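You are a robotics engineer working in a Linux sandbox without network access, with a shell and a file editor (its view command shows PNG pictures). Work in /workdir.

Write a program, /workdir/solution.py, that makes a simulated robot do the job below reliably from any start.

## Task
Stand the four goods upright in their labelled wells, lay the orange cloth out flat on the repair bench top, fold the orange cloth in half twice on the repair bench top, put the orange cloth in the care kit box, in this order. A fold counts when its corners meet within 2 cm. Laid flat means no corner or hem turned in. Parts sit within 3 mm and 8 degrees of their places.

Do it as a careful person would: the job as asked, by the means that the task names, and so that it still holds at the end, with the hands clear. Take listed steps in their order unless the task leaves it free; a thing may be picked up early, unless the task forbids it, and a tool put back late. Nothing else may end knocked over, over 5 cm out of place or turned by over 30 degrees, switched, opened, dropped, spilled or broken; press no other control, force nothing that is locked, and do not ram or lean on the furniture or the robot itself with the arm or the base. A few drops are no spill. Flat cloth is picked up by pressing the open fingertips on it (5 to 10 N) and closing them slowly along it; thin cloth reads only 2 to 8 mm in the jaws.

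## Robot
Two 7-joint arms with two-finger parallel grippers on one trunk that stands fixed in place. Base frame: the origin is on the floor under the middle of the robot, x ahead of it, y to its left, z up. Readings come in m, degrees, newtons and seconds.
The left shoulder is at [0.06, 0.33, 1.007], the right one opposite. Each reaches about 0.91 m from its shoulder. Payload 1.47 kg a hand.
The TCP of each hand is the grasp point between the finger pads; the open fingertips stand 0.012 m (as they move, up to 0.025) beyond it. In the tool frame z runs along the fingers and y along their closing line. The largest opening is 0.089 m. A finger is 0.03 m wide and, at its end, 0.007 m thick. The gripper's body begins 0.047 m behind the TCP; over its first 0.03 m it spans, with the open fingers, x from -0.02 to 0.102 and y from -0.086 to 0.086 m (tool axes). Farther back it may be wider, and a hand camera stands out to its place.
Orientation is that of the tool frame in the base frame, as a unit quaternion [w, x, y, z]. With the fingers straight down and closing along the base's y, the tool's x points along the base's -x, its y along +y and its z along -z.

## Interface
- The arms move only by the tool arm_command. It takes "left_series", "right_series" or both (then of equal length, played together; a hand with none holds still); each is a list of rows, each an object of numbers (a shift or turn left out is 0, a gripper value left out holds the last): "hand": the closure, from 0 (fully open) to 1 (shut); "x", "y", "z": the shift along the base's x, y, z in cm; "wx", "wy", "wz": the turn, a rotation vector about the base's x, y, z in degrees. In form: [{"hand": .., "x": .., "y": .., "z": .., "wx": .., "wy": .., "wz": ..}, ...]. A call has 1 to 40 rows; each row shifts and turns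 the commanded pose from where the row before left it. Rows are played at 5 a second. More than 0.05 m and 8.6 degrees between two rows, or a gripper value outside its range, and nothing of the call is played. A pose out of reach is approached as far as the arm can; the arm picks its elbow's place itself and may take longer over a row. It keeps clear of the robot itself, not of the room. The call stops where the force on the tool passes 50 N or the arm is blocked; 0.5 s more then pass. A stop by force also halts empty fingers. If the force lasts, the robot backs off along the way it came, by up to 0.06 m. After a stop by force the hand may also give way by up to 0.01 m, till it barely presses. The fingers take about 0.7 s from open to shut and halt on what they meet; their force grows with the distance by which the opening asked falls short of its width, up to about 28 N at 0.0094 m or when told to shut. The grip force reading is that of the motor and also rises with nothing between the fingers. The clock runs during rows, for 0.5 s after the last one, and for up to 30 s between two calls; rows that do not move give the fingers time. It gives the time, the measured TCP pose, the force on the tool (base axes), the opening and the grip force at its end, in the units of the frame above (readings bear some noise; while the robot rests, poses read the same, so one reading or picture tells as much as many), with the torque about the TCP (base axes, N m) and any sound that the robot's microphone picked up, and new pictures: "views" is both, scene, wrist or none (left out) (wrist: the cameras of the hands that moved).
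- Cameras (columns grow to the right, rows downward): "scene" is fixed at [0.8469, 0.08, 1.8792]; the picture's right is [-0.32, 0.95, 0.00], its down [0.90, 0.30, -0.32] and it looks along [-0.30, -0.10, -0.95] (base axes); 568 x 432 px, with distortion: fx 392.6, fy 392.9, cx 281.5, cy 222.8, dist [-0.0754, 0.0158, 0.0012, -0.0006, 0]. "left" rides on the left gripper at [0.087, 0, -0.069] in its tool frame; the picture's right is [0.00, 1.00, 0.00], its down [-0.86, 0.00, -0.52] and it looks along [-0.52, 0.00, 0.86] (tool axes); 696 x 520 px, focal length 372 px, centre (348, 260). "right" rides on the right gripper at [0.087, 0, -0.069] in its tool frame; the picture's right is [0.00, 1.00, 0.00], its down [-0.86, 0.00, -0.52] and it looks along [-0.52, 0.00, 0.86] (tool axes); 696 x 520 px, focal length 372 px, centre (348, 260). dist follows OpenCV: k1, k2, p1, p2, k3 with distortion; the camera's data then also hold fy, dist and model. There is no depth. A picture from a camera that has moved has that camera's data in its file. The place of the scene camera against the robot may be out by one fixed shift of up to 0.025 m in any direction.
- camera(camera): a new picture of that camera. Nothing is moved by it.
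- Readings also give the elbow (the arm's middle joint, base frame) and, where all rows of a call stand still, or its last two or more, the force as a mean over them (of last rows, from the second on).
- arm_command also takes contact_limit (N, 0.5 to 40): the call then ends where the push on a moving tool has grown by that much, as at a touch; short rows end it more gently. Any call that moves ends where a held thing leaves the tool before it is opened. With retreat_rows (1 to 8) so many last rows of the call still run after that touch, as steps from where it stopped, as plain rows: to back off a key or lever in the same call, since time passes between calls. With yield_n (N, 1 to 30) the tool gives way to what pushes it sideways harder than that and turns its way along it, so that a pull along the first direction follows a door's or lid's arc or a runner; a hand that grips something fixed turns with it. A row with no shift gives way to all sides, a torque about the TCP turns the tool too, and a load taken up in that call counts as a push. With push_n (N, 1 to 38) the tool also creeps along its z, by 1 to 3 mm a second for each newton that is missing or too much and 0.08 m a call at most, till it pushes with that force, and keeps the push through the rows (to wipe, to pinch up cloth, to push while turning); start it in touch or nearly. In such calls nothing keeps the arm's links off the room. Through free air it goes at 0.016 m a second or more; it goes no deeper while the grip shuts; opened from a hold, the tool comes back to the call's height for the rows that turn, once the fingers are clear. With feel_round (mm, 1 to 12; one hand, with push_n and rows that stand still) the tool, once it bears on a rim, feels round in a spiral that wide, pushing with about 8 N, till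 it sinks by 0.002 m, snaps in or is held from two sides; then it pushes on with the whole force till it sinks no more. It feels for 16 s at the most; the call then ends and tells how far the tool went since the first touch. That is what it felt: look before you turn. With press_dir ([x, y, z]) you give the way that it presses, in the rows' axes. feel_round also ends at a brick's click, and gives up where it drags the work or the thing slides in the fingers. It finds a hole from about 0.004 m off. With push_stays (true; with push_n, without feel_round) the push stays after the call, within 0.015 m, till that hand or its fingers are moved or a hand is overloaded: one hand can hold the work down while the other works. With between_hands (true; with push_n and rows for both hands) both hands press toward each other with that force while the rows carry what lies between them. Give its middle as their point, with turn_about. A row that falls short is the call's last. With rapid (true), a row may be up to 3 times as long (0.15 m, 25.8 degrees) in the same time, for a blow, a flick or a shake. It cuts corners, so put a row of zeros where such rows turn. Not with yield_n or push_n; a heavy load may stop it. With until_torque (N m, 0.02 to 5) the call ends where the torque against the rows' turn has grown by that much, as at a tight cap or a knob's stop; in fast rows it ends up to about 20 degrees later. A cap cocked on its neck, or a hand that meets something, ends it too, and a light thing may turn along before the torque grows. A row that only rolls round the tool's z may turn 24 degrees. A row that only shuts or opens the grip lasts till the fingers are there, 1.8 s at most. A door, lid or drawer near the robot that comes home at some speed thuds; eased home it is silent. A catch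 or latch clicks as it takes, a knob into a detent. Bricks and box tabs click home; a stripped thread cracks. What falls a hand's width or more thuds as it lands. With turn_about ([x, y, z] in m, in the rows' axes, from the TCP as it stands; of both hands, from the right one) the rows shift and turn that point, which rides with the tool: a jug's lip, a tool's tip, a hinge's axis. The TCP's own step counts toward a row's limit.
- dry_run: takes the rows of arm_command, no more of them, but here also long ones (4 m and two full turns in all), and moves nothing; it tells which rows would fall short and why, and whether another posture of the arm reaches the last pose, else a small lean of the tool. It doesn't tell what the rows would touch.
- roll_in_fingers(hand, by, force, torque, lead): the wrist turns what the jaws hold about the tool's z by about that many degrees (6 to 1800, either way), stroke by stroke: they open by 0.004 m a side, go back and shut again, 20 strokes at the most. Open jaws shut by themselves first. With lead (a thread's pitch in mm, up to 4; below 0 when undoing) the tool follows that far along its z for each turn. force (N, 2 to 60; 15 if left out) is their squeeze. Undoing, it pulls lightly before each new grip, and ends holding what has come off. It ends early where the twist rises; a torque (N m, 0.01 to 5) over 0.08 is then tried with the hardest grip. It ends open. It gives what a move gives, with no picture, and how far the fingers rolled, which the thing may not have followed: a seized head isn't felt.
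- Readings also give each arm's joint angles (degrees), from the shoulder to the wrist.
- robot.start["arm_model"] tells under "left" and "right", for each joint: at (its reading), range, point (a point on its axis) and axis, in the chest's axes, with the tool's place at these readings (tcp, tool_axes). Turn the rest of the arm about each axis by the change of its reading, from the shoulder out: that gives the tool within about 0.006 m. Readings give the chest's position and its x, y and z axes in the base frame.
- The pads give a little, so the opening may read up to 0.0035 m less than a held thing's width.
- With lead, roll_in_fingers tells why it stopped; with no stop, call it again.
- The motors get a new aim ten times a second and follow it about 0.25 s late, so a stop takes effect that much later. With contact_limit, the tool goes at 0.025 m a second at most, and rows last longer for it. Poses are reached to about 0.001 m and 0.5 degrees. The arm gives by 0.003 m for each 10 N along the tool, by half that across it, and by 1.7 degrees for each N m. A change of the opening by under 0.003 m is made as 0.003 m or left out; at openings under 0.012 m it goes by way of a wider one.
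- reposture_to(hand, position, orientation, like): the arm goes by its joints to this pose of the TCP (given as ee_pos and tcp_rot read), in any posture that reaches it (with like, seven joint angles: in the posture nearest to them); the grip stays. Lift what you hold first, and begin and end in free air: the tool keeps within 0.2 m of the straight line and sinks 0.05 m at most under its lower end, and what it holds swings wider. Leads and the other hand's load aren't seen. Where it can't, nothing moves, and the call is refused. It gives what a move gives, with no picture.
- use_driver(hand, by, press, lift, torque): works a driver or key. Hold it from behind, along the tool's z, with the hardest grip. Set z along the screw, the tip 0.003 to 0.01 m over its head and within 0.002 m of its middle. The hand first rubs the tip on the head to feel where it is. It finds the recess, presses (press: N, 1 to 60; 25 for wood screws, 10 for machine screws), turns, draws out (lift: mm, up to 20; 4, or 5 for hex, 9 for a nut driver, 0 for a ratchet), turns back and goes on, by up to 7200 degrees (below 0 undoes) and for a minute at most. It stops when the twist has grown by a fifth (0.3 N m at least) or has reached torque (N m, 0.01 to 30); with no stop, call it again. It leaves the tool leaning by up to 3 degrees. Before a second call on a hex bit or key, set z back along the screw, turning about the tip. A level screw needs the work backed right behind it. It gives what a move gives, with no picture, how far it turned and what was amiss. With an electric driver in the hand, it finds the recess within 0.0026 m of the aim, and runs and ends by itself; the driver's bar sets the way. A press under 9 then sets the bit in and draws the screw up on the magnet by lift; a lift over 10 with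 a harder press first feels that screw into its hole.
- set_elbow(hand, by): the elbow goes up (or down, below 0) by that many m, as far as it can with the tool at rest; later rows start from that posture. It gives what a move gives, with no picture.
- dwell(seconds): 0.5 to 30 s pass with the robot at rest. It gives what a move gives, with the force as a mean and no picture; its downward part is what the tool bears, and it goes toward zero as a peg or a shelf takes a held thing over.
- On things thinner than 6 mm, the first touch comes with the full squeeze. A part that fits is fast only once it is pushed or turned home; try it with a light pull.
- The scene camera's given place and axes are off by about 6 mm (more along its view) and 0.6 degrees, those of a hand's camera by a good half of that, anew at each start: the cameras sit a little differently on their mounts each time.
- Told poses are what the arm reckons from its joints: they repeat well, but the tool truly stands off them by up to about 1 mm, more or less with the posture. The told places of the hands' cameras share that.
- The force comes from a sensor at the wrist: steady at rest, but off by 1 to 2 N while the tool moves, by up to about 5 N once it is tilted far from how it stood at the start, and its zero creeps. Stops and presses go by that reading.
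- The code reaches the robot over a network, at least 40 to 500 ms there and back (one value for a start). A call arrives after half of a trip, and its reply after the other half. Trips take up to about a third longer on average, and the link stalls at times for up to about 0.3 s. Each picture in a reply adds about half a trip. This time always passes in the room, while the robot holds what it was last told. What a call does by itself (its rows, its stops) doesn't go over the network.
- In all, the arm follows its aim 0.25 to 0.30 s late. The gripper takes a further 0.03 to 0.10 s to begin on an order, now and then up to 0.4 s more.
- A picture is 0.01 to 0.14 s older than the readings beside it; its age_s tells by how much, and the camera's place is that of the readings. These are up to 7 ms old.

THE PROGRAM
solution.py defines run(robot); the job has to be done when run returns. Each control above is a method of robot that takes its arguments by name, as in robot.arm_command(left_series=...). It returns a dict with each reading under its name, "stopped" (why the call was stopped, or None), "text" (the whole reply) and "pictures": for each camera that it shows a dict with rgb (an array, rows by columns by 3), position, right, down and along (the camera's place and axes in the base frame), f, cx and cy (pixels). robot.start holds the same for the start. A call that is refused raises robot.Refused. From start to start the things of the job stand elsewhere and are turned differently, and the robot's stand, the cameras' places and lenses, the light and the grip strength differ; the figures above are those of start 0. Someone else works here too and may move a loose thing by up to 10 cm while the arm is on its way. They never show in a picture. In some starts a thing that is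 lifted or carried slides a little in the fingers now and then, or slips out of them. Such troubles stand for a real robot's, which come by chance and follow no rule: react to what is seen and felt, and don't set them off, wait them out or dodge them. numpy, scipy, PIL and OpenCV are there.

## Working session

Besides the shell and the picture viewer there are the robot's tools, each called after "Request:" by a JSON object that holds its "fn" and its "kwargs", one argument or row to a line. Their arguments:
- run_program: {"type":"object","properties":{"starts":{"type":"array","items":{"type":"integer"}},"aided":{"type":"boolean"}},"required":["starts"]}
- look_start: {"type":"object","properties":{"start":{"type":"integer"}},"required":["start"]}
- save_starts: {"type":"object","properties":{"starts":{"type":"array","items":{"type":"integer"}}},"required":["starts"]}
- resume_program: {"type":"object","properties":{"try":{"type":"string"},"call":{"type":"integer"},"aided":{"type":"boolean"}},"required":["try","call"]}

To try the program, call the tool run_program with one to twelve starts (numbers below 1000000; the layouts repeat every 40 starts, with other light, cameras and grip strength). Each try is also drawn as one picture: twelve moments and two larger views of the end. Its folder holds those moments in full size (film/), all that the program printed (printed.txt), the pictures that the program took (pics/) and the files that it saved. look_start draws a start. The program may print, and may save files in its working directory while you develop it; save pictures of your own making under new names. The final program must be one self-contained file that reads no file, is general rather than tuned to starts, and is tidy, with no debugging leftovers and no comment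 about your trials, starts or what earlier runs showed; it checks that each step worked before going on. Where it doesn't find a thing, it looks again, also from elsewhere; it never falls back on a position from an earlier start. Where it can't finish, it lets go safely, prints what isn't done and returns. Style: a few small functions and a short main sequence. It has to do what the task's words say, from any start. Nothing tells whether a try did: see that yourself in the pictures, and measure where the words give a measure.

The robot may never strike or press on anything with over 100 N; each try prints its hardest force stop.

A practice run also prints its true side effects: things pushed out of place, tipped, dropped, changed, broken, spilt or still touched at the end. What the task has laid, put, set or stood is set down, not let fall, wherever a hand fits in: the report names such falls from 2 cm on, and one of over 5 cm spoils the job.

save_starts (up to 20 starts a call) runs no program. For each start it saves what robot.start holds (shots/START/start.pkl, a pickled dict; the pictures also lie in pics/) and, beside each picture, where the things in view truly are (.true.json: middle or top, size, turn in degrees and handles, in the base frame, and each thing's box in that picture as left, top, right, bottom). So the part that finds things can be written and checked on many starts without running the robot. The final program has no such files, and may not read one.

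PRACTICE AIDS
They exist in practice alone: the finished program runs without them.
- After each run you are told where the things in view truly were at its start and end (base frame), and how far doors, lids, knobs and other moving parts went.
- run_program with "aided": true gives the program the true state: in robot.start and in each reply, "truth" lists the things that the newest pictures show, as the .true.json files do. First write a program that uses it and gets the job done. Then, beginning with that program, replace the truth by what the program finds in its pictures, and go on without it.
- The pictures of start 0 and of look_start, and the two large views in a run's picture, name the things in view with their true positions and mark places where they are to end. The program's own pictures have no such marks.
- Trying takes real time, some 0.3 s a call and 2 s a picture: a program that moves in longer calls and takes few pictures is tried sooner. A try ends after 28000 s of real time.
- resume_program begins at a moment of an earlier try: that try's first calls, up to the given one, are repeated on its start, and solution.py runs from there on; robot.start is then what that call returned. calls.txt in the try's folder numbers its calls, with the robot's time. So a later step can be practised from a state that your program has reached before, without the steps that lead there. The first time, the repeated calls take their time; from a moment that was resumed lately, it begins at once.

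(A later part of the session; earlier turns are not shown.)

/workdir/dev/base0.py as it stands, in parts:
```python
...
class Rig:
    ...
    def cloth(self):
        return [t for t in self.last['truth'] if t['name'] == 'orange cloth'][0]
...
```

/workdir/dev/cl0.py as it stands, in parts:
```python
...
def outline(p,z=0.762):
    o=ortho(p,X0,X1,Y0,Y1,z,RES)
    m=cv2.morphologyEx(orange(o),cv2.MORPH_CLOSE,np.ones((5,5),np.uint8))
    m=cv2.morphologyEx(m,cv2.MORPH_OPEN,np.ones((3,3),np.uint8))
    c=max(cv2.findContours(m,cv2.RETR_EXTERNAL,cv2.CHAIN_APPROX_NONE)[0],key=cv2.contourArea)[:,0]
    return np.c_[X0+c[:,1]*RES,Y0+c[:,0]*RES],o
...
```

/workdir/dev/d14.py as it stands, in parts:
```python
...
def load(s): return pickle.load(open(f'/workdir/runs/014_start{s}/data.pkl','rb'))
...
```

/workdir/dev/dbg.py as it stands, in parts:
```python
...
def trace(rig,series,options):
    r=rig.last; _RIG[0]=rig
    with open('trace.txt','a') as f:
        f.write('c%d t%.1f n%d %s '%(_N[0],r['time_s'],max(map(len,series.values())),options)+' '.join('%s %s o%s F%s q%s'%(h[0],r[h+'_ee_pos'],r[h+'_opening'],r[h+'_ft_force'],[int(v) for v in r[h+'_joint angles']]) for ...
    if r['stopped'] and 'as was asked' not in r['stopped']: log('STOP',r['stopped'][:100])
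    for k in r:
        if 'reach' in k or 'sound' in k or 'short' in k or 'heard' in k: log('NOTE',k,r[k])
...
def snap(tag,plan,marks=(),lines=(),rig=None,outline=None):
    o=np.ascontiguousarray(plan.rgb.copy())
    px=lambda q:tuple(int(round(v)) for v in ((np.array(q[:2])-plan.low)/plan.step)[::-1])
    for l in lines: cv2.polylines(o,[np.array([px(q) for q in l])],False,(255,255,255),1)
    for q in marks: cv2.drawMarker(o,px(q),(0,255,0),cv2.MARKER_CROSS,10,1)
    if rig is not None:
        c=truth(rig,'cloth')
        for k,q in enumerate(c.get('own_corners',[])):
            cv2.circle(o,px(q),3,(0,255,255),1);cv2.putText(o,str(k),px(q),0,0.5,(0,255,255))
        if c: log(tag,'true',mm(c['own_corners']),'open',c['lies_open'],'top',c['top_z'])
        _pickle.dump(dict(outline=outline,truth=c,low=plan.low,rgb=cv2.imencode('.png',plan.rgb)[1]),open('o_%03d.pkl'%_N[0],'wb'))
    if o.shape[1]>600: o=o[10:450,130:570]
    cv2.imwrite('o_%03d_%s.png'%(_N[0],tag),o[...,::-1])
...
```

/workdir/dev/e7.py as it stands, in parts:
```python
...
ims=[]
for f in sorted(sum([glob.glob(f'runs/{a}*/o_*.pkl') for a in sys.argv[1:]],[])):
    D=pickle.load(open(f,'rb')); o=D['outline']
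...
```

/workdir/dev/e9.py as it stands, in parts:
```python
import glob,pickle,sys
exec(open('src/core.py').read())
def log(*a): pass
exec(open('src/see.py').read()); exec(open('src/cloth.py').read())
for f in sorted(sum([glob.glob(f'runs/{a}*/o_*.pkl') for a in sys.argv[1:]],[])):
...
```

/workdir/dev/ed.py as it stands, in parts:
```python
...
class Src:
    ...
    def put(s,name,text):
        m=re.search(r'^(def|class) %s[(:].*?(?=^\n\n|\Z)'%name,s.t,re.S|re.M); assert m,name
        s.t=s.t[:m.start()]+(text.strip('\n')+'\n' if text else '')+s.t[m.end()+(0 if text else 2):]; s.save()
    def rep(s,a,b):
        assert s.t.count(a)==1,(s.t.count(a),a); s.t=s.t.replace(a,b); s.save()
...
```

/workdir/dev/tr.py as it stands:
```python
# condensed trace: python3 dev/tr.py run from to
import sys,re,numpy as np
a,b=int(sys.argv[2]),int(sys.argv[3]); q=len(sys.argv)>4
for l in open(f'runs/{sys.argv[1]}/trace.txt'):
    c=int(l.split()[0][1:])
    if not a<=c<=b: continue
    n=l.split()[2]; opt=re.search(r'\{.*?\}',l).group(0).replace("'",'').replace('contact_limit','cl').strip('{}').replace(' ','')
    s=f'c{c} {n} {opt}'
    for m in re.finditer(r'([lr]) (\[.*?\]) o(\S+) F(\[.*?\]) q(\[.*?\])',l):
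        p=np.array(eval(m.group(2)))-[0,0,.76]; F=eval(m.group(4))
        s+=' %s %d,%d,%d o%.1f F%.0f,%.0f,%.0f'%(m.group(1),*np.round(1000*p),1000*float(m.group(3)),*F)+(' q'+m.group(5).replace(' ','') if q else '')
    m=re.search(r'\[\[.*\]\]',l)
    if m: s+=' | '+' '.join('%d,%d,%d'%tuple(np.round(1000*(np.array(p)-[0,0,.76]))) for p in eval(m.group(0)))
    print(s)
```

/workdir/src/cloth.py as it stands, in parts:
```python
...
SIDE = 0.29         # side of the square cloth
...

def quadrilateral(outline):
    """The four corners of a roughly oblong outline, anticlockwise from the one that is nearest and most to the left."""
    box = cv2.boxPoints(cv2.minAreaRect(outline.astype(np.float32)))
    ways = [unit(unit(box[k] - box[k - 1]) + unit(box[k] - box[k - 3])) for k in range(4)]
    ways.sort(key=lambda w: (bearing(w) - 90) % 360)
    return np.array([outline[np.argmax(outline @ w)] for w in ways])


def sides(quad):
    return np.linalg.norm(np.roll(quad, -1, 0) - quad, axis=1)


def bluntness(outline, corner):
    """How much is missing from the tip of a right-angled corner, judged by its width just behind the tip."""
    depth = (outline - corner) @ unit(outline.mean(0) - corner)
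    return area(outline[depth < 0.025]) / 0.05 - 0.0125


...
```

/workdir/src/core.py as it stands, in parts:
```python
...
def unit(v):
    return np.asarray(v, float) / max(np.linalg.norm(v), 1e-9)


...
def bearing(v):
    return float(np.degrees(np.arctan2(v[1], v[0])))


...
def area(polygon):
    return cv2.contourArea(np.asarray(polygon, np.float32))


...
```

```bash
cd /workdir && python3 - <<'E'
import pickle,cv2,numpy as np
ims=[]
for f in ['037_start25/o_254','037_start25/o_264','037_start25/o_279','037_start30/o_241','037_start30/o_251','037_start30/o_266']:
    D=pickle.load(open('runs/'+f+'.pkl','rb')); im=cv2.imdecode(D['rgb'],1); c=((D['outline'].mean(0)-D['low'])*1000).astype(int)
    im=cv2.getRectSubPix(im,(220,220),(float(c[1]),float(c[0])))
    ims.append(cv2.resize(im,None,fx=2,fy=2,interpolation=cv2.INTER_CUBIC)[...,::-1])
cv2.imwrite('v/m.png',np.vstack([np.hstack(ims[:3]),np.hstack(ims[3:])]))
E
ls runs/037_start25/film | head -20; grep -E "\] at |\] flat " runs/035_start8/log.txt runs/035_start1[01]/log.txt runs/030*/log.txt | cut -c1-170
```

```text
00_0s.png
01_29s.png
02_69s.png
03_98s.png
04_125s.png
05_160s.png
06_226s.png
07_284s.png
08_359s.png
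09_446s.png
10_623s.png
11_710s.png
runs/035_start8/log.txt:[c178 t438 r963] flat 743,59,9 744,-225,3 462,-229,18 463,58,18 | tips 470,44,8 469,-203,7 o 0.0016 0.0016
runs/035_start8/log.txt:[c201 t499 r1123] flat 463,45,19 743,51,1 747,54,1 463,48,21 | tips 471,35,9 471,-75,9 o 0.0019 0.0024
runs/035_start8/log.txt:[c222 t556 r1318] flat 589,114,3 581,112,1 585,114,1 594,115,2 | tips 471,42,8 o 0.0040
runs/035_start8/log.txt:[c224 t566 r1413] at 714,258,23 714,259,8 714,255,16 714,254,23 | tips 610,337,30 o 0.0032
runs/035_start10/log.txt:[c241 t557 r1335] flat 464,63,12 462,-220,21 737,-213,13 735,67,20 | tips 469,41,5 470,-210,8 o 0.0015 0.0015
runs/035_start10/log.txt:[c270 t626 r1524] flat 458,39,28 734,65,13 736,55,12 460,52,24 | tips 471,32,9 469,-75,7 o 0.0021 0.0029
runs/035_start10/log.txt:[c291 t678 r1642] flat 591,109,10 564,118,14 575,113,10 581,116,16 | tips 472,39,12 o 0.0032
runs/035_start10/log.txt:[c293 t687 r1699] at 715,252,19 716,266,24 716,264,15 716,263,25 | tips 611,336,29 o 0.0029
runs/035_start10/log.txt:[c323 t752 r1851] flat 578,-38,27 588,-36,17 588,-35,13 576,-39,30 | tips 472,32,15 o 0.0141
runs/035_start11/log.txt:[c197 t502 r1113] flat 745,-188,13 464,-208,16 463,79,21 732,67,23 | tips 471,57,8 469,-193,8 o 0.0017 0.0017
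runs/035_start11/log.txt:[c217 t552 r1247] flat 464,-217,21 747,-219,1 749,75,1 465,66,19 | tips 471,51,9 471,-191,10 o 0.0017 0.0017
runs/035_start11/log.txt:[c240 t611 r1445] flat 745,67,6 743,62,1 463,52,20 465,57,20 | tips 471,38,10 470,-67,8 o 0.0023 0.0029
runs/035_start11/log.txt:[c261 t665 r1590] flat 581,116,3 579,112,1 591,117,5 593,119,1 | tips 472,43,9 o 0.0032
runs/035_start11/log.txt:[c263 t674 r1645] at 725,268,16 724,268,5 726,265,28 725,260,24 | tips 618,337,30 o 0.0032
runs/035_start11/log.txt:[c293 t742 r1800] flat 576,-38,12 571,-37,8 551,-48,35 560,-37,11 | tips 471,35,13 o 0.0165
runs/035_start11/log.txt:[c295 t751 r1862] at 590,200,7 595,200,1 559,233,5 588,222,2 | tips 619,338,31 o 0.0023
runs/030_start32/log.txt:[c15 t350 r107] flat 600,70,9 596,67,7 594,71,1 594,71,10 | tips 470,1,7 o 0.0097
runs/030_start32/log.txt:[c17 t362 r217] at 655,359,13 654,361,9 655,361,5 657,365,14 | tips 605,490,29 o 0.0028
```

View /workdir/v/m.png

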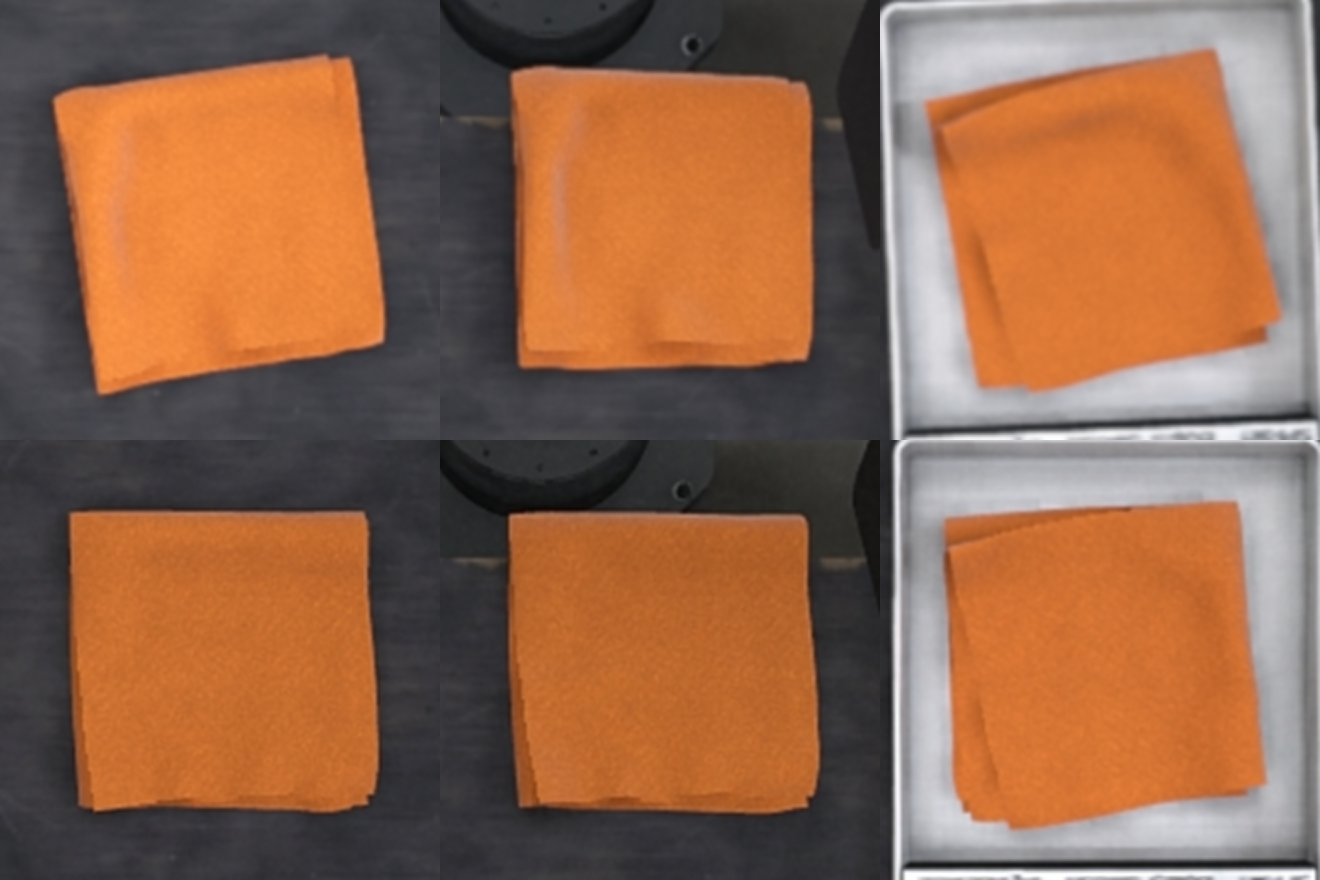

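```bash
cd /workdir; f(){ grep -E "$4" runs/037_start$1/log.txt | awk -v a=$2 -v b=$3 '{c=substr($1,3)+0; if (c>=a && c<=b) print}' | cut -c1-170 | sed 's/ t[0-9]* r[0-9]*//' | uniq; }; f 31 170 270 "cloth true|shape|seen|there|strokes"; echo; f 24 212 225 "."; f 24 315 345 "cloth true|shape|flat|landed"; echo; f 29 192 200 "."; python3 dev/tr.py 037_start24 213 222
```

```text
[c174] cloth true 785,72,14 779,-191,16 508,-212,1 506,70,1 open 0.9600 top 0.7760
[c174] shape 0 1.0070 [-19.0, -13.0, -11.0, -10.0, -25.0, -12.0] [7.0, 4.0, 17.0, 9.0]
[c190] cloth true 496,75,1 501,-206,4 788,-218,2 785,69,10 open 0.9800 top 0.7710
[c190] shape 0 1.0236 [-8.0, -6.0, -4.0, -0.0, 1.0, -14.0] [5.0, 12.0, 2.0, 4.0]
[c190] strokes 2
[c204] cloth true 498,75,1 498,-213,1 788,-218,2 785,69,10 open 0.9800 top 0.7700
[c204] shape 0 1.0246 [-5.0, -5.0, -3.0, -1.0, -1.0, -9.0] [6.0, 8.0, 1.0, 4.0]
[c217] cloth true 794,70,13 771,-178,17 504,-211,1 508,81,1 open 1.0000 top 0.7770
[c217] shape 0 1.0156 [-35.0, -9.0, -4.0, -2.0, -29.0, -6.0] [5.0, 2.0, 22.0, 8.0]
[c232] cloth true 498,76,1 501,-201,3 788,-216,2 787,73,12 open 0.9800 top 0.7720
[c232] shape 0 1.0239 [-13.0, -9.0, -1.0, 1.0, -3.0, -13.0] [8.0, 12.0, 1.0, 3.0]
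[c232] strokes 2
[c246] cloth true 499,77,1 497,-209,1 788,-216,2 787,73,12 open 0.9800 top 0.7720
[c246] shape 0 1.0269 [-6.0, -5.0, -1.0, 0.0, -2.0, -6.0] [7.0, 7.0, 1.0, 3.0]
[c252] cloth true 457,63,-10 460,-223,-3 751,-220,2 742,64,12 open 0.9800 top 0.7720
[c252] seen [0.4679, 0.4679]
[c252] there [[0.454, 0.0689], [0.4648, -0.2234], [0.7503, -0.2182], [0.7442, 0.0666]]
[c258] cloth true 456,59,-14 458,-225,-5 749,-221,2 737,63,12 open 0.9800 top 0.7720
[c258] seen [0.4689, 0.4639]
[c258] there [[0.449, 0.067], [0.4626, -0.2234], [0.7481, -0.2194], [0.7392, 0.0656]]
[c264] cloth true 459,54,-21 456,-230,-5 747,-224,2 733,60,12 open 0.9600 top 0.7720
[c264] seen [0.4713, 0.457]
[c264] there [[0.444, 0.0629], [0.459, -0.2225], [0.7464, -0.2222], [0.7342, 0.063]]

[c212] cloth true 781,-240,12 495,-219,1 516,67,1 761,4,10 open 0.9600 top 0.7720
[c212] shape 0 0.9925 [-26.0, -23.0, -7.0, -3.0, -3.0, -41.0] [0.0, 4.0, 6.0, 39.0]
[c212] pair [[0.5176, 0.0664], [0.4949, -0.2158]] True 0.5519
[c220] flat 749,-254,12 470,-266,10 460,16,22 698,-17,10 | tips 469,0,8 471,-246,9 o 0.0016 0.0008
[c220] q [3.3, 3.7] [[67.1, 21.7, -24.9, 127.8, 165.2, 9.8, -34.6], [-16.4, 4.6, 23.1, 151.4, 122.8, 22.6, -30.7]]
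[c222] TROUBLE in spread the fingers missed the edge of the cloth
[c315] cloth true 798,9,5 522,26,10 505,-229,5 784,-225,10 open 0.8500 top 0.7830
[c315] shape 0 0.8976 [-47.0, -20.0, -13.0, -1.0, -36.0, -22.0] [3.0, 2.0, 2.0, 3.0]
[c323] flat 743,10,5 469,11,9 465,-242,13 742,-219,4 | tips 470,-7,8 469,-240,7 o 0.0016 0.0020
[c325] landed 482,4,4 758,11,24 759,-239,25 497,-271,10 | tips 759,-6,18 759,-239,18 o 0.0016 0.0020
[c330] cloth true 482,4,4 772,19,2 782,-250,15 497,-271,10 open 0.9600 top 0.7750
[c330] shape 0 1.0111 [-18.0, -8.0, -1.0, -0.0, -12.0, -7.0] [3.0, 6.0, 5.0, 2.0]
[c341] cloth true 483,0,4 773,15,2 779,-268,15 494,-273,3 open 0.9700 top 0.7750
[c341] shape 0 1.0130 [-13.0, -6.0, -3.0, -2.0, -8.0, -9.0] [3.0, 12.0, 3.0, 2.0]
[c341] TROUBLE fold_and_pack_cloth the cloth does not come flat

[c192] cloth true 789,99,9 766,-145,8 502,-160,5 531,121,10 open 0.9500 top 0.7740
[c192] shape 0 0.9865 [-38.0, -22.0, -9.0, 3.0, -30.0, -16.0] [9.0, 0.0, 15.0, 8.0]
[c192] pair [[0.5204, 0.1163], [0.5006, -0.1599]] False 0.4133
[c195] pinched 791,98,9 765,-145,8 537,-130,3 564,98,15 | tips 562,94,1 535,-128,1 o 0.0024 0.0016
[c196] STOP stopped in row 4 (right hand): the held thing left the tool; the commanded pose is now the measured 
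[c196] TROUBLE in spread stopped in row 4 (right hand): the held thing left the tool; the commanded pose is now the measured one
c213 n10  r 582,-81,43 o64.8 F0,-0,0 | 781,-240,12 495,-219,1 516,67,1 761,4,10
c214 n2 cl:8 r 581,-81,22 o64.8 F0,-0,0 | 781,-240,12 495,-219,1 516,67,1 761,4,10
c215 n8 push_n:5 r 530,-122,21 o65.6 F2,1,6 | 750,-253,12 463,-271,0 454,20,-6 701,-18,10
c216 n5  r 529,-123,81 o64.8 F0,-0,-0 | 749,-254,12 462,-272,-1 453,20,-7 700,-18,10
c217 n12  r 600,-423,325 o64.8 F-0,-0,-0 | 749,-254,12 462,-272,-1 453,20,-7 700,-18,10
c218 n23  l 455,7,8 o80.4 F-0,0,-0 r 455,-254,7 o80.0 F0,-0,-0 | 749,-254,12 462,-272,-1 453,20,-7 700,-18,10
c219 n7  l 493,7,42 o80.4 F0,0,-0 r 494,-252,42 o80.0 F0,-0,-0 | 749,-254,12 467,-265,13 459,17,23 700,-18,10
c220 n8  l 456,10,27 o1.6 F1,1,3 r 458,-256,27 o0.8 F0,-0,4 | 749,-254,12 470,-266,10 460,16,22 698,-17,10
c221 n7  l 486,15,63 o1.6 F0,0,-1 r 485,-261,63 o0.8 F0,-0,-0 | 749,-254,12 488,-267,43 487,20,56 698,-16,10
c222 n6  l 457,11,35 o1.6 F0,0,-0 r 458,-256,34 o0.8 F0,-0,-0 | 749,-253,12 467,-266,17 460,17,31 696,-15,10
```

```bash
cd /workdir && cat > dev/e10.py <<'E'
import glob,pickle,sys
exec(open('src/core.py').read())
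def log(*a): pass
exec(open('src/see.py').read()); exec(open('src/cloth.py').read())
rows=[]
for a in sys.argv[1:]:
    D=pickle.load(open('runs/%s.pkl'%a,'rb')); o=D['outline']; im=cv2.imdecode(D['rgb'],1); ims=[]
    T=np.array(D['truth']['own_corners']) if D['truth'] else None
    for c in quadrilateral(o):
        p=(c-D['low'])*1000
        s=cv2.resize(cv2.getRectSubPix(im,(70,70),(float(p[1]),float(p[0]))),None,fx=3,fy=3,interpolation=cv2.INTER_CUBIC)
        px=lambda q:tuple(int(v) for v in ((q[:2]-c)*3000+105)[::-1])
        for q in o[::3]: cv2.circle(s,px(q),0,(255,255,255))
        txt='%.0f'%(1000*bluntness(o,c))
        if T is not None:
            t=T[np.argmin(np.linalg.norm(T[:,:2]-c,axis=1))]; cv2.circle(s,px(t),3,(0,255,255)); txt+=' z%.0f'%(1000*(t[2]-.76))
        cv2.putText(s,a[9:]+' '+txt,(2,12),0,0.45,(255,255,0)); ims.append(s)
    rows.append(np.hstack(ims))
if len(rows)%2: rows.append(0*rows[0])
cv2.imwrite('v/m.png',np.vstack([np.hstack(rows[k:k+2]) for k in range(0,len(rows),2)])[...,::-1])
E
python3 dev/e10.py 037_start31/o_190 037_start31/o_204 037_start31/o_232 037_start31/o_246 037_start30/o_201 037_start25/o_214 037_start24/o_330 037_start24/o_341 037_start19/o_226 037_start28/o_212
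```

```text
(no output)
```

View /workdir/v/m.png

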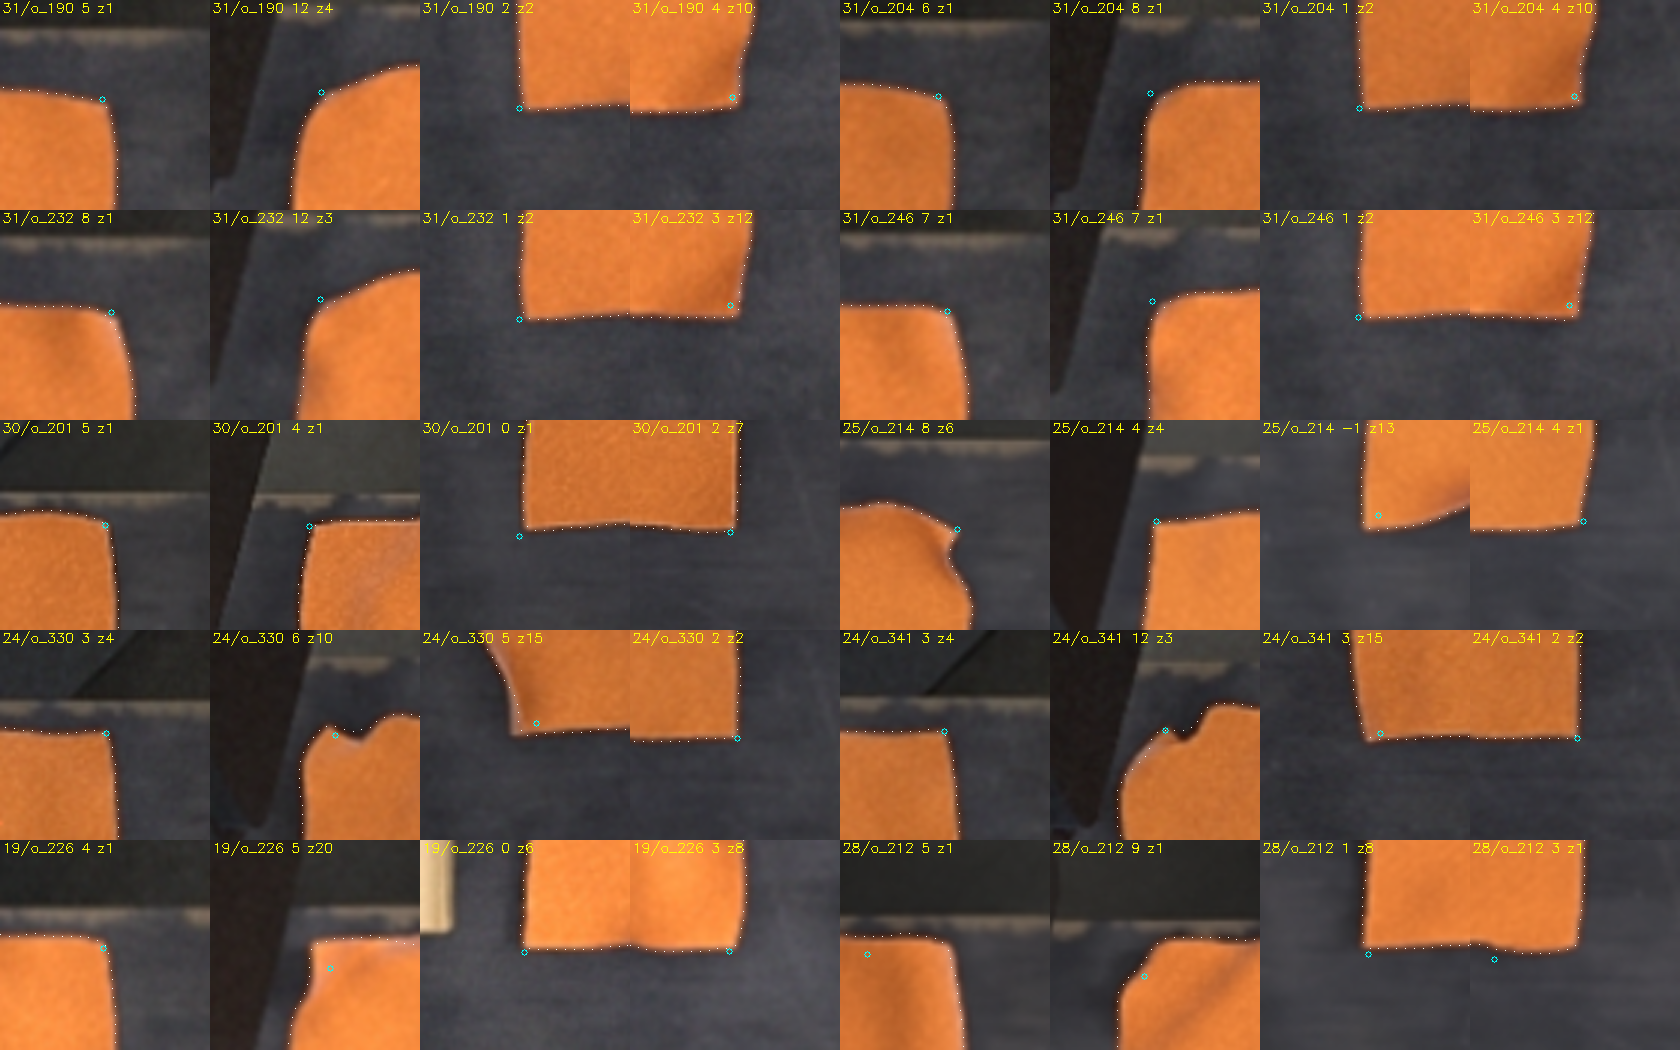

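```bash
cd /workdir && cp src/cloth.py dev/cloth_v5.py && cat dev/ed.py && python3 - <<'E'
import sys; sys.path.insert(0,'dev')
from ed import Src
s=Src('src/cloth.py')
s.put('quadrilateral','''def quadrilateral(outline):
    """Where the four sides of a roughly oblong outline meet, anticlockwise from the near left corner."""
    box = cv2.boxPoints(cv2.minAreaRect(np.float32(outline)))
    ways = [unit(unit(box[k] - box[k - 1]) + unit(box[k] - box[k - 3])) for k in range(4)]
    tips = [np.argmax(outline @ way) for way in sorted(ways, key=lambda w: (bearing(w) - 90) % 360)]
    lines = []
    for start, end in zip(tips, np.roll(tips, -1)):
        length = (end - start) % len(outline)
        side = np.roll(outline, -start, 0)[length // 10:length - length // 10 + 2]
        dx, dy, x, y = cv2.fitLine(np.float32(1000 * side), cv2.DIST_HUBER, 0, 0.01, 0.001).ravel()
        lines.append(np.cross((x / 1000, y / 1000, 1), (dx, dy, 0)))
    corners = np.cross(np.roll(lines, 1, 0), lines)
    return corners[:, :2] / np.maximum(corners[:, 2:], 0.01)
''')
s.put('bluntness','''def missing_tips(outline):
    """How far the outline stays behind each corner of its quadrilateral."""
    return np.array([((corner - outline) @ unit(corner - outline.mean(0))).min() for corner in quadrilateral(outline)])
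''')
E
cat > dev/e9.py <<'E'
import glob,pickle,sys
exec(open('src/core.py').read())
def log(*a): pass
exec(open('src/see.py').read()); exec(open('src/cloth.py').read())
I=lambda a:' '.join('%3d'%round(1000*x) for x in a)
for f in sorted(sum([glob.glob(f'runs/{a}*/o_*.pkl') for a in sys.argv[1:]],[])):
    D=pickle.load(open(f,'rb')); o=D['outline']
    q=quadrilateral(o); fill=area(o)/max(area(q),1e-6)
    if o[:,0].min()<0.47 or not (area(o)>0.8*SIDE**2 or abs(fill-1)<0.03 and missing_tips(o).max()<0.015): continue
    T=np.array(D['truth']['own_corners'])[:,:2]
    d=np.linalg.norm(q[:,None]-T,axis=2).min(1)
    print(f[5:-4].replace('_start','_'),'%.2f %.2f'%(area(o)/SIDE**2,fill),I(sides(q)),'|',I(np.linalg.norm(q[:2]-q[2:],axis=1)),'|',I(missing_tips(o)),'|',I(d),D['truth']['lies_open'])
E
python3 dev/e9.py 036 037_start19 037_start2[458] 037_start3 035_start8 035_start9 035_start1[01]
```

```text
import re
class Src:
    def __init__(s,f): s.f=f; s.t=open(f).read()
    def put(s,name,text):
        m=re.search(r'^(def|class) %s[(:].*?(?=^\n\n|\Z)'%name,s.t,re.S|re.M); assert m,name
        s.t=s.t[:m.start()]+(text.strip('\n')+'\n' if text else '')+s.t[m.end()+(0 if text else 2):]; s.save()
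    def rep(s,a,b):
        assert s.t.count(a)==1,(s.t.count(a),a); s.t=s.t.replace(a,b); s.save()
    def save(s): open(s.f,'w').write(s.t)
035_10/o_174 0.96 0.01 50974 85142 85317 51263 | 41125 405 | 50967   1 85044  12 | 50976   4 85041   8 0.93
035_10/o_190 0.91 0.01 50411 86739 86870 50648 | 42424 372 | 50377  -2 86620   4 | 50383   2 86618  13 0.88
035_10/o_196 0.92 0.01 49259 82155 82331 49554 | 41905 379 | 49259  -5 82059   9 | 49263  10 82057   5 0.89
035_10/o_209 0.99 0.00 51233 282 80987 29526 | 51515 80705 | 51237   9  10 80709 | 51240  10  20 80711 0.96
035_10/o_223 1.02 0.01 51551 83844 84040 51871 | 40787 422 | 51554   9 83766   5 | 51555  10 83769   6 0.98
035_10/o_225 1.02 0.01 51506 83831 84026 51826 | 40800 422 | 51509   8 83752   5 | 51511  10 83755   6 0.98
035_11/o_161 0.99 0.01 51026 82181 82390 51360 | 40611 415 | 51032   6 82111  26 | 51032   6 82110  48 0.95
035_11/o_175 1.01 0.01 51555 82735 82944 51891 | 41185 415 | 51561   5 82667  16 | 51561   6 82665  24 0.97
035_11/o_189 0.98 0.01 54890 55255 81182 80938 | 401 41480 |   3 54894   3 80899 |   7 54892  13 80899 0.95
035_11/o_204 1.04 0.01 52375 52753 80001 79752 | 417 41884 |   7 52380   1 79712 |   3 52378   5 79712 1.0
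035_11/o_206 1.04 0.01 52379 52758 79998 79748 | 418 41861 |   7 52384   1 79708 |   3 52382   5 79708 1.0
035_8/o_160 1.01 0.00 50631 292 80237 29465 | 50920 79947 | 50631   1  12 79947 | 50633   3   6 79949 0.98
035_8/o_162 1.01 0.00 50602 292 80252 29507 | 50890 79962 | 50602   2  11 79961 | 50604   3   6 79964 0.98
035_9/o_159 0.99 0.00 50604 284 80631 29769 | 50887 80347 | 50604   1  33 80347 | 50607   2  72 80350 0.96
035_9/o_176 1.00 0.01 50563 84517 84688 50857 | 41926 404 | 50562   0 84417   3 | 50566   4 84417   8 0.96
035_9/o_191 1.03 0.01 52316 52704 78554 78292 | 415 42111 |   5 52320  -4 78264 |   4 52320   5 78274 1.0
035_9/o_205 1.03 0.01 52508 52896 78497 78234 | 415 42014 |   5 52514  -3 78205 |   5 52513   4 78211 1.0
035_9/o_207 1.03 0.01 52454 52842 78419 78157 | 414 42014 |   5 52459  -3 78128 |   5 52459   4 78133 1.0
036_12/o_261 0.97 0.01 53199 53545 82723 82501 | 402 41748 |   1 53200  35 82444 |   4 53201  42 82444 0.93
036_12/o_277 1.01 0.01 51526 80585 80815 51884 | 41661 409 | 51535  12 80535   2 | 51542  18 80536   5 0.98
036_12/o_279 1.01 0.01 51469 80577 80806 51826 | 41737 409 | 51477  12 80526   1 | 51484  18 80527   5 0.98
036_12/o_302 0.96 0.00 51918 29152 81190 268 | 80923 52185 |  10 51924 80927  11 |   8 51926 80930  26 0.93
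036_12/o_317 1.01 0.01 51807 52147 83006 82791 | 408 41765 |  21 51815   2 82728 |  31 51835   3 82727 0.98
036_12/o_334 1.01 0.01 51841 52181 83009 82795 | 409 41737 |  10 51849   2 82732 |  11 51852   3 82731 0.98
036_12/o_336 1.01 0.01 51838 52178 83010 82797 | 409 41745 |  10 51846   2 82733 |  11 51849   4 82733 0.98
036_13/o_207 0.96 0.01 48035 79799 79996 48345 | 38175 418 | 48039  22 79716   0 | 48048  14 79719   5 0.92
036_13/o_218 0.96 0.01 47979 79531 79727 48288 | 37894 420 | 47982  10 79446   0 | 47989  12 79450   5 0.93
036_13/o_233 1.04 0.01 49263 82394 82588 49585 | 41677 419 | 49264   6 82311  -2 | 49270   9 82309   6 1.0
036_13/o_235 1.04 0.01 49261 82403 82595 49582 | 41664 418 | 49262   5 82318  -2 | 49268   8 82317   7 1.0
036_14/o_174 0.99 0.01 51243 84428 84617 51552 | 41184 413 | 51242   1 84338   6 | 51242   2 84341   7 0.96
036_14/o_189 1.03 0.01 48537 80598 80805 48874 | 41481 417 | 48544   9 80525   0 | 48544   7 80527   5 1.0
036_14/o_191 1.02 0.01 48526 80583 80790 48863 | 41441 417 | 48532   9 80510  -1 | 48533   8 80513   4 1.0
036_16/o_183 1.01 0.00 54156 29608 82693 293 | 82410 54426 |   1 54157 82412  18 |   2 54156 82411  31 0.98
036_16/o_198 1.02 0.01 53589 53973 79594 79333 | 413 41639 |   7 53596   0 79304 |   5 53594   1 79305 0.99
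036_16/o_200 1.02 0.01 53583 53966 79649 79388 | 412 41683 |   7 53590   0 79359 |   4 53587   1 79360 0.99
036_16/o_206 0.81 0.01 46014 86427 86453 46087 | 41233 351 | 45844  -7 86234  17 | 45842  28 86231  18 0.79
036_17/o_219 0.94 0.01 50690 83440 83571 50932 | 38124 413 | 50647   3 83316  11 | 50648   4 83314   9 0.9
036_17/o_225 0.97 0.00 51131 276 81382 30166 | 51406 81106 | 51134   5   9 81108 | 51134   4  13 81109 0.93
036_17/o_240 1.01 0.01 53992 54367 81057 80810 | 421 40903 |   8 53999   7 80772 |   5 53997  16 80777 0.96
036_17/o_255 1.02 0.01 54030 54413 79876 79614 | 410 42026 |  19 54046   1 79586 |  16 54045   8 79589 0.97
036_17/o_269 1.03 0.01 50028 81993 82195 50361 | 41573 419 | 50030   5 81917   6 | 50031   5 81915   4 0.98
036_17/o_271 1.03 0.01 50042 81954 82156 50375 | 41491 419 | 50044   6 81878   6 | 50045   5 81876   4 0.98
036_18/o_169 1.01 0.01 50174 82582 82777 50497 | 41294 415 | 50174   3 82500   7 | 50176   3 82502   9 0.98
036_18/o_184 1.03 0.01 47988 80774 80971 48316 | 41711 416 | 47991  10 80691   3 | 47995   9 80694   5 1.0
036_18/o_186 1.03 0.01 48076 80825 81022 48406 | 41728 417 | 48079  10 80742   4 | 48084   9 80745   5 1.0
036_21/o_159 0.99 0.00 55690 29765 84530 282 | 84254 55956 |   5 55695 84259   5 |   4 55694 84258   7 0.95
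036_21/o_174 1.03 0.01 49416 81773 81974 49746 | 41651 416 | 49422  13 81699  -2 | 49421   6 81699   5 0.99
036_21/o_176 1.02 0.01 49432 81805 82005 49762 | 41667 415 | 49439  13 81730  -3 | 49438   6 81730   5 0.99
036_22/o_223 0.82 0.01 53551 82275 82416 53805 | 36856 384 | 53550  16 82182  10 | 53561  15 82184  22 0.8
036_22/o_239 1.02 0.00 53776 29517 81990 294 | 81706 54046 |   6 53783 81713   3 |  11 53787 81717   6 0.98
036_22/o_241 1.03 0.00 49645 294 79239 29533 | 49935 78946 | 49649   4   2 78950 | 49656  11   6 78957 0.98
036_23/o_158 1.01 0.01 50176 86034 86189 50442 | 41228 416 | 50152   6 85921  20 | 50152   2 85922  36 0.98
036_23/o_173 1.02 0.01 59151 59554 79916 79616 | 413 41684 |   5 59157  -1 79617 |   4 59155   5 79618 0.98
036_23/o_175 1.02 0.01 59077 59480 79831 79530 | 413 41653 |   6 59083  -1 79531 |   4 59081   5 79532 0.98
037_19/o_198 0.97 0.01 51667 84329 84523 51979 | 41218 402 | 51672  18 84251  26 | 51690  26 84253  53 0.92
037_19/o_211 1.02 0.01 49873 83097 83289 50191 | 41442 419 | 49872   3 83015   8 | 49874   1 83018  10 0.98
037_19/o_226 1.03 0.00 51564 29928 80346 294 | 80059 51837 |   8 51570 80065  -1 |   9 51572 80067   7 0.98
037_24/o_212 0.99 0.01 54673 55044 81892 81643 | 411 41342 |   0 54671   5 81603 |   2 54670   8 81604 0.96
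037_24/o_315 0.90 0.01 55449 55807 81760 81497 | 383 39944 |   8 55453   1 81470 |  12 55454  12 81477 0.85
037_24/o_330 1.01 0.01 48097 83573 83736 48379 | 41543 413 | 48089  10 83471  -1 | 48094  16 83471   5 0.96
037_24/o_341 1.01 0.01 48636 83396 83557 48919 | 41331 414 | 48631  13 83296   0 | 48634  16 83295   6 0.97
037_25/o_198 0.99 0.01 54474 54838 81968 81728 | 415 40458 |   8 54482  12 81681 |   4 54479  12 81677 0.97
037_25/o_214 1.01 0.01 54204 54585 79908 79647 | 409 41852 |  12 54216  -6 79623 |  12 54216   5 79624 0.97
037_28/o_197 0.89 0.01 53497 80831 81087 53854 | 39352 391 | 53503   6 80798  10 | 53506   9 80806  51 0.86
037_28/o_212 0.93 0.00 48287 29984 78293 293 | 78002 48575 |   7 48290 78003   0 |  34 48299 78012  32 0.9
037_28/o_227 0.93 0.00 48626 29704 78298 293 | 78007 48915 |   4 48627 78007   0 |  32 48638 78016  31 0.9
037_28/o_233 0.90 0.00 53541 291 82211 29545 | 53814 81928 | 53547   8  -1 81933 | 53552  11   4 81939 0.87
037_28/o_246 0.90 0.01 50898 51226 82163 81939 | 393 39706 |   3 50898  26 81878 |  31 50906  27 81880 0.87
037_28/o_261 0.93 0.00 48734 29838 78465 297 | 78170 49025 |   5 48736 78171   1 |  31 48747 78181  32 0.88
037_28/o_269 0.93 0.00 48814 29786 78510 295 | 78217 49103 |   6 48815 78218   1 |  33 48827 78229  31 0.88
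037_28/o_275 0.90 0.01 50455 50772 82649 82430 | 390 39159 |   3 50455  -1 82375 |  32 50467   5 82380 0.87
037_28/o_288 0.90 0.00 51313 29560 80905 291 | 80615 51601 |   3 51313 80615  10 |  32 51322 80622  36 0.87
037_30/o_186 0.97 0.01 50921 83833 84030 51237 | 40763 415 | 50922   7 83753   4 | 50922   6 83757   6 0.94
037_30/o_201 1.02 0.00 52182 29824 80669 293 | 80387 52449 |   5 52186 80390   0 |   5 52187 80391   4 0.99
037_31/o_174 1.01 0.00 51149 288 80867 29578 | 51433 80580 | 51149   5  22 80580 | 51149   1  31 80580 0.96
037_31/o_190 1.02 0.00 50073 293 79905 29829 | 50362 79614 | 50080  14  -1 79618 | 50084  13   4 79625 0.98
037_31/o_204 1.02 0.00 50126 291 79904 29792 | 50413 79615 | 50130   9  -1 79617 | 50132   6   4 79620 0.98
037_31/o_217 1.02 0.01 55008 55391 81165 80905 | 416 41706 |   7 55013  29 80874 |   5 55012  42 80874 1.0
037_31/o_232 1.02 0.01 53728 54113 80116 79854 | 417 41517 |  12 53737  -1 79828 |  10 53736   4 79835 0.98
037_31/o_246 1.03 0.01 53911 54297 80150 79888 | 417 41566 |  10 53919  -1 79861 |   9 53919   3 79863 0.98
```

```bash
cd /workdir && python3 - <<'E'
import sys; sys.path.insert(0,'dev')
from ed import Src
s=Src('src/cloth.py')
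s.rep("corners[:, :2] / np.maximum(corners[:, 2:], 0.01)","corners[:, :2] / (corners[:, 2:] + 1e-6)")
E
python3 dev/e9.py 037_start19 037_start2[458] 037_start3 035_start8 035_start9 035_start11 036_start1[27] | awk '{k=$4$5$6$7; if (k!=p) print; p=k}' | cut -c3- | sed 's/o_//; s/  */ /g'
```

```text
5_11/161 0.99 0.99 290 289 289 294 | 406 415 | 5 6 7 26 | 6 6 19 48 0.95
5_11/175 1.01 0.99 290 292 296 292 | 412 415 | 4 5 3 16 | 4 6 10 24 0.97
5_11/189 0.98 1.00 291 290 291 281 | 401 415 | 3 8 3 13 | 7 8 13 20 0.95
5_11/204 1.04 1.00 298 295 293 296 | 417 419 | 7 7 1 0 | 3 6 5 4 1.0
5_11/206 1.04 1.00 298 296 293 296 | 418 419 | 7 7 1 0 | 3 6 5 4 1.0
5_11/224 0.52 1.00 299 149 299 145 | 333 334 | -1 -3 2 4 | 136 145 6 10 0.5
5_11/230 0.52 1.00 148 298 149 294 | 330 332 | 4 -1 0 2 | 7 141 147 3 0.5
5_11/247 0.27 0.99 152 152 155 149 | 217 213 | 2 3 6 3 | 133 195 147 1 0.27
5_11/272 0.26 0.99 151 154 142 144 | 207 211 | 0 6 7 4 | 197 142 9 138 0.26
5_8/124 0.21 1.00 152 105 230 102 | 187 235 | -15 6 15 13 | 54 41 66 17 0.21
5_8/160 1.01 0.99 288 292 298 295 | 416 414 | 4 1 12 6 | 6 3 6 9 0.98
5_8/185 0.53 1.00 300 144 300 152 | 333 336 | 2 3 3 4 | 146 146 5 8 0.51
5_8/191 0.52 1.00 152 299 145 295 | 331 333 | 3 3 3 2 | 8 143 142 0 0.5
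5_8/208 0.27 1.00 149 149 151 153 | 213 213 | 1 0 2 3 | 135 196 145 3 0.26
5_8/233 0.26 0.99 148 150 148 145 | 209 210 | 0 2 4 7 | 202 144 6 143 0.26
5_9/159 0.99 0.98 293 284 296 299 | 408 420 | 9 1 33 9 | 8 2 72 8 0.96
5_9/176 1.00 0.99 299 280 291 293 | 418 404 | 13 0 9 3 | 13 4 14 8 0.96
5_9/191 1.03 1.00 297 298 291 297 | 415 421 | 5 15 -4 3 | 4 20 5 3 1.0
5_9/205 1.03 1.00 297 297 291 295 | 415 420 | 5 8 -3 2 | 5 11 4 3 1.0
5_9/207 1.03 1.00 297 297 291 294 | 414 420 | 5 7 -3 2 | 5 12 4 4 1.0
5_9/224 0.49 1.01 301 136 299 136 | 330 328 | -1 -3 3 3 | 93 89 6 4 0.47
5_9/230 0.49 1.00 138 300 138 293 | 323 330 | 2 0 -1 2 | 7 96 92 4 0.47
6_12/223 0.20 1.02 261 96 225 43 | 249 252 | 2 10 7 -9 | 48 49 40 16 0.2
6_12/261 0.97 0.97 289 294 293 283 | 402 417 | 1 11 35 11 | 4 11 42 15 0.93
6_12/277 1.01 0.99 290 296 293 290 | 417 409 | 9 12 3 2 | 6 18 4 5 0.98
6_12/279 1.01 0.99 291 295 293 290 | 418 409 | 10 12 3 1 | 7 18 4 5 0.98
6_12/302 0.96 0.98 295 295 292 268 | 416 396 | 10 3 11 11 | 8 3 13 26 0.93
6_12/317 1.01 0.99 289 293 293 294 | 408 418 | 21 10 2 4 | 31 8 3 2 0.98
6_12/334 1.01 1.00 291 293 293 292 | 409 418 | 10 10 2 5 | 11 9 3 1 0.98
6_12/336 1.01 1.00 290 293 293 292 | 409 418 | 10 9 2 5 | 11 9 4 2 0.98
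6_17/219 0.94 0.98 299 249 292 298 | 390 413 | 14 3 11 11 | 13 4 12 9 0.9
6_17/225 0.97 0.99 296 276 278 302 | 402 411 | 15 5 9 7 | 14 4 13 8 0.93
6_17/240 1.01 0.98 295 294 297 288 | 421 409 | 8 7 7 24 | 5 12 16 32 0.96
6_17/255 1.02 0.99 290 294 295 295 | 410 421 | 19 7 1 6 | 16 7 8 4 0.97
6_17/269 1.03 1.00 297 293 297 294 | 416 419 | 9 5 1 6 | 5 5 8 4 0.98
6_17/271 1.03 1.00 298 293 296 294 | 415 419 | 9 6 1 6 | 5 5 8 4 0.98
7_19/185 0.50 1.02 254 314 191 117 | 296 279 | 7 -9 8 -2 | 13 17 105 90 0.49
7_19/198 0.97 0.98 292 292 280 287 | 412 402 | 4 18 -2 26 | 8 26 8 53 0.92
7_19/211 1.02 0.99 294 297 295 293 | 414 419 | 8 3 19 8 | 10 1 17 10 0.98
7_19/226 1.03 0.99 296 299 290 294 | 419 414 | 8 14 -2 -1 | 9 24 5 7 0.98
7_19/251 0.51 1.00 300 145 292 147 | 331 330 | 3 1 0 2 | 152 148 6 8 0.5
7_19/265 0.50 1.00 301 150 277 145 | 332 316 | 9 3 1 -1 | 162 153 4 17 0.49
7_24/212 0.99 0.98 289 291 293 293 | 411 413 | 0 4 5 40 | 2 3 8 64 0.96
7_24/315 0.90 0.99 275 290 251 289 | 383 399 | 8 -2 1 12 | 12 9 12 13 0.85
7_24/330 1.01 0.99 293 296 291 291 | 415 413 | 7 10 11 -1 | 7 16 21 5 0.96
7_24/341 1.01 1.00 296 293 295 286 | 413 414 | 7 13 4 0 | 8 16 10 6 0.97
7_25/198 0.99 0.99 289 294 295 281 | 415 405 | 8 5 12 5 | 4 3 12 7 0.97
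7_25/214 1.01 1.00 293 290 292 296 | 409 419 | 12 8 -6 5 | 12 8 5 4 0.97
7_25/231 0.51 1.00 301 147 293 143 | 332 329 | 1 -1 6 1 | 133 140 7 1 0.5
7_25/237 0.51 1.00 144 299 150 288 | 325 331 | 1 1 1 6 | 3 139 144 7 0.49
7_25/254 0.27 1.00 151 151 149 147 | 212 211 | 4 3 1 5 | 134 198 141 3 0.26
7_25/279 0.26 0.99 143 151 155 147 | 208 214 | 1 2 6 8 | 194 139 6 134 0.27
7_28/184 0.76 1.00 259 269 227 258 | 365 351 | -2 14 6 4 | 21 16 30 27 0.74
7_28/197 0.89 0.98 271 293 256 290 | 394 391 | 6 6 26 10 | 33 9 39 51 0.86
7_28/212 0.93 1.00 261 300 265 293 | 398 395 | 7 13 -1 0 | 34 20 4 32 0.9
7_28/227 0.93 1.00 265 297 263 293 | 398 394 | 4 9 -2 0 | 32 11 4 31 0.9
7_28/233 0.90 1.00 256 291 259 295 | 393 388 | 1 8 -1 1 | 32 11 4 29 0.87
7_28/246 0.90 0.98 268 293 261 293 | 393 397 | 3 3 26 14 | 31 4 27 43 0.87
7_28/261 0.93 0.99 263 298 263 297 | 396 398 | 5 18 -2 1 | 31 22 6 32 0.88
7_28/269 0.93 1.00 264 298 264 295 | 397 397 | 6 9 -1 1 | 33 11 5 31 0.88
7_28/275 0.90 1.00 253 290 262 298 | 390 392 | 3 8 -1 2 | 32 10 5 32 0.87
7_28/288 0.90 0.98 268 296 259 291 | 396 392 | 3 3 28 10 | 32 5 29 36 0.87
7_30/186 0.97 0.96 297 300 277 289 | 408 415 | 7 7 46 4 | 7 6 90 6 0.94
7_30/201 1.02 1.00 290 298 294 293 | 413 417 | 5 10 -1 0 | 5 10 5 4 0.99
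7_30/218 0.52 0.99 298 147 296 147 | 331 332 | 2 2 2 2 | 149 145 3 4 0.51
7_30/224 0.51 1.00 148 296 147 293 | 328 331 | 1 3 2 2 | 4 149 142 3 0.5
7_30/241 0.27 1.00 150 149 154 148 | 205 220 | 1 4 3 9 | 136 208 138 8 0.27
7_30/266 0.26 0.99 144 161 155 142 | 217 208 | 1 3 14 2 | 195 140 14 125 0.27
7_31/154 0.62 1.02 295 146 266 226 | 328 339 | 10 4 5 -14 | 9 1 139 9 0.61
7_31/160 0.62 1.01 300 142 258 238 | 330 337 | 15 5 6 -18 | 16 3 141 13 0.6
7_31/174 1.01 0.99 289 288 298 296 | 415 412 | 9 5 22 10 | 7 1 31 15 0.96
7_31/190 1.02 1.00 293 293 292 298 | 418 413 | 8 14 -1 3 | 8 13 4 6 0.98
7_31/204 1.02 1.00 296 291 291 298 | 418 413 | 10 9 -1 3 | 9 6 4 5 0.98
7_31/217 1.02 0.98 296 294 294 294 | 416 417 | 7 4 29 10 | 5 1 42 15 1.0
7_31/232 1.02 0.99 293 294 293 297 | 417 415 | 12 16 -1 3 | 10 13 4 6 0.98
7_31/246 1.03 1.00 295 294 292 297 | 417 416 | 10 9 -1 3 | 9 6 3 6 0.98
```

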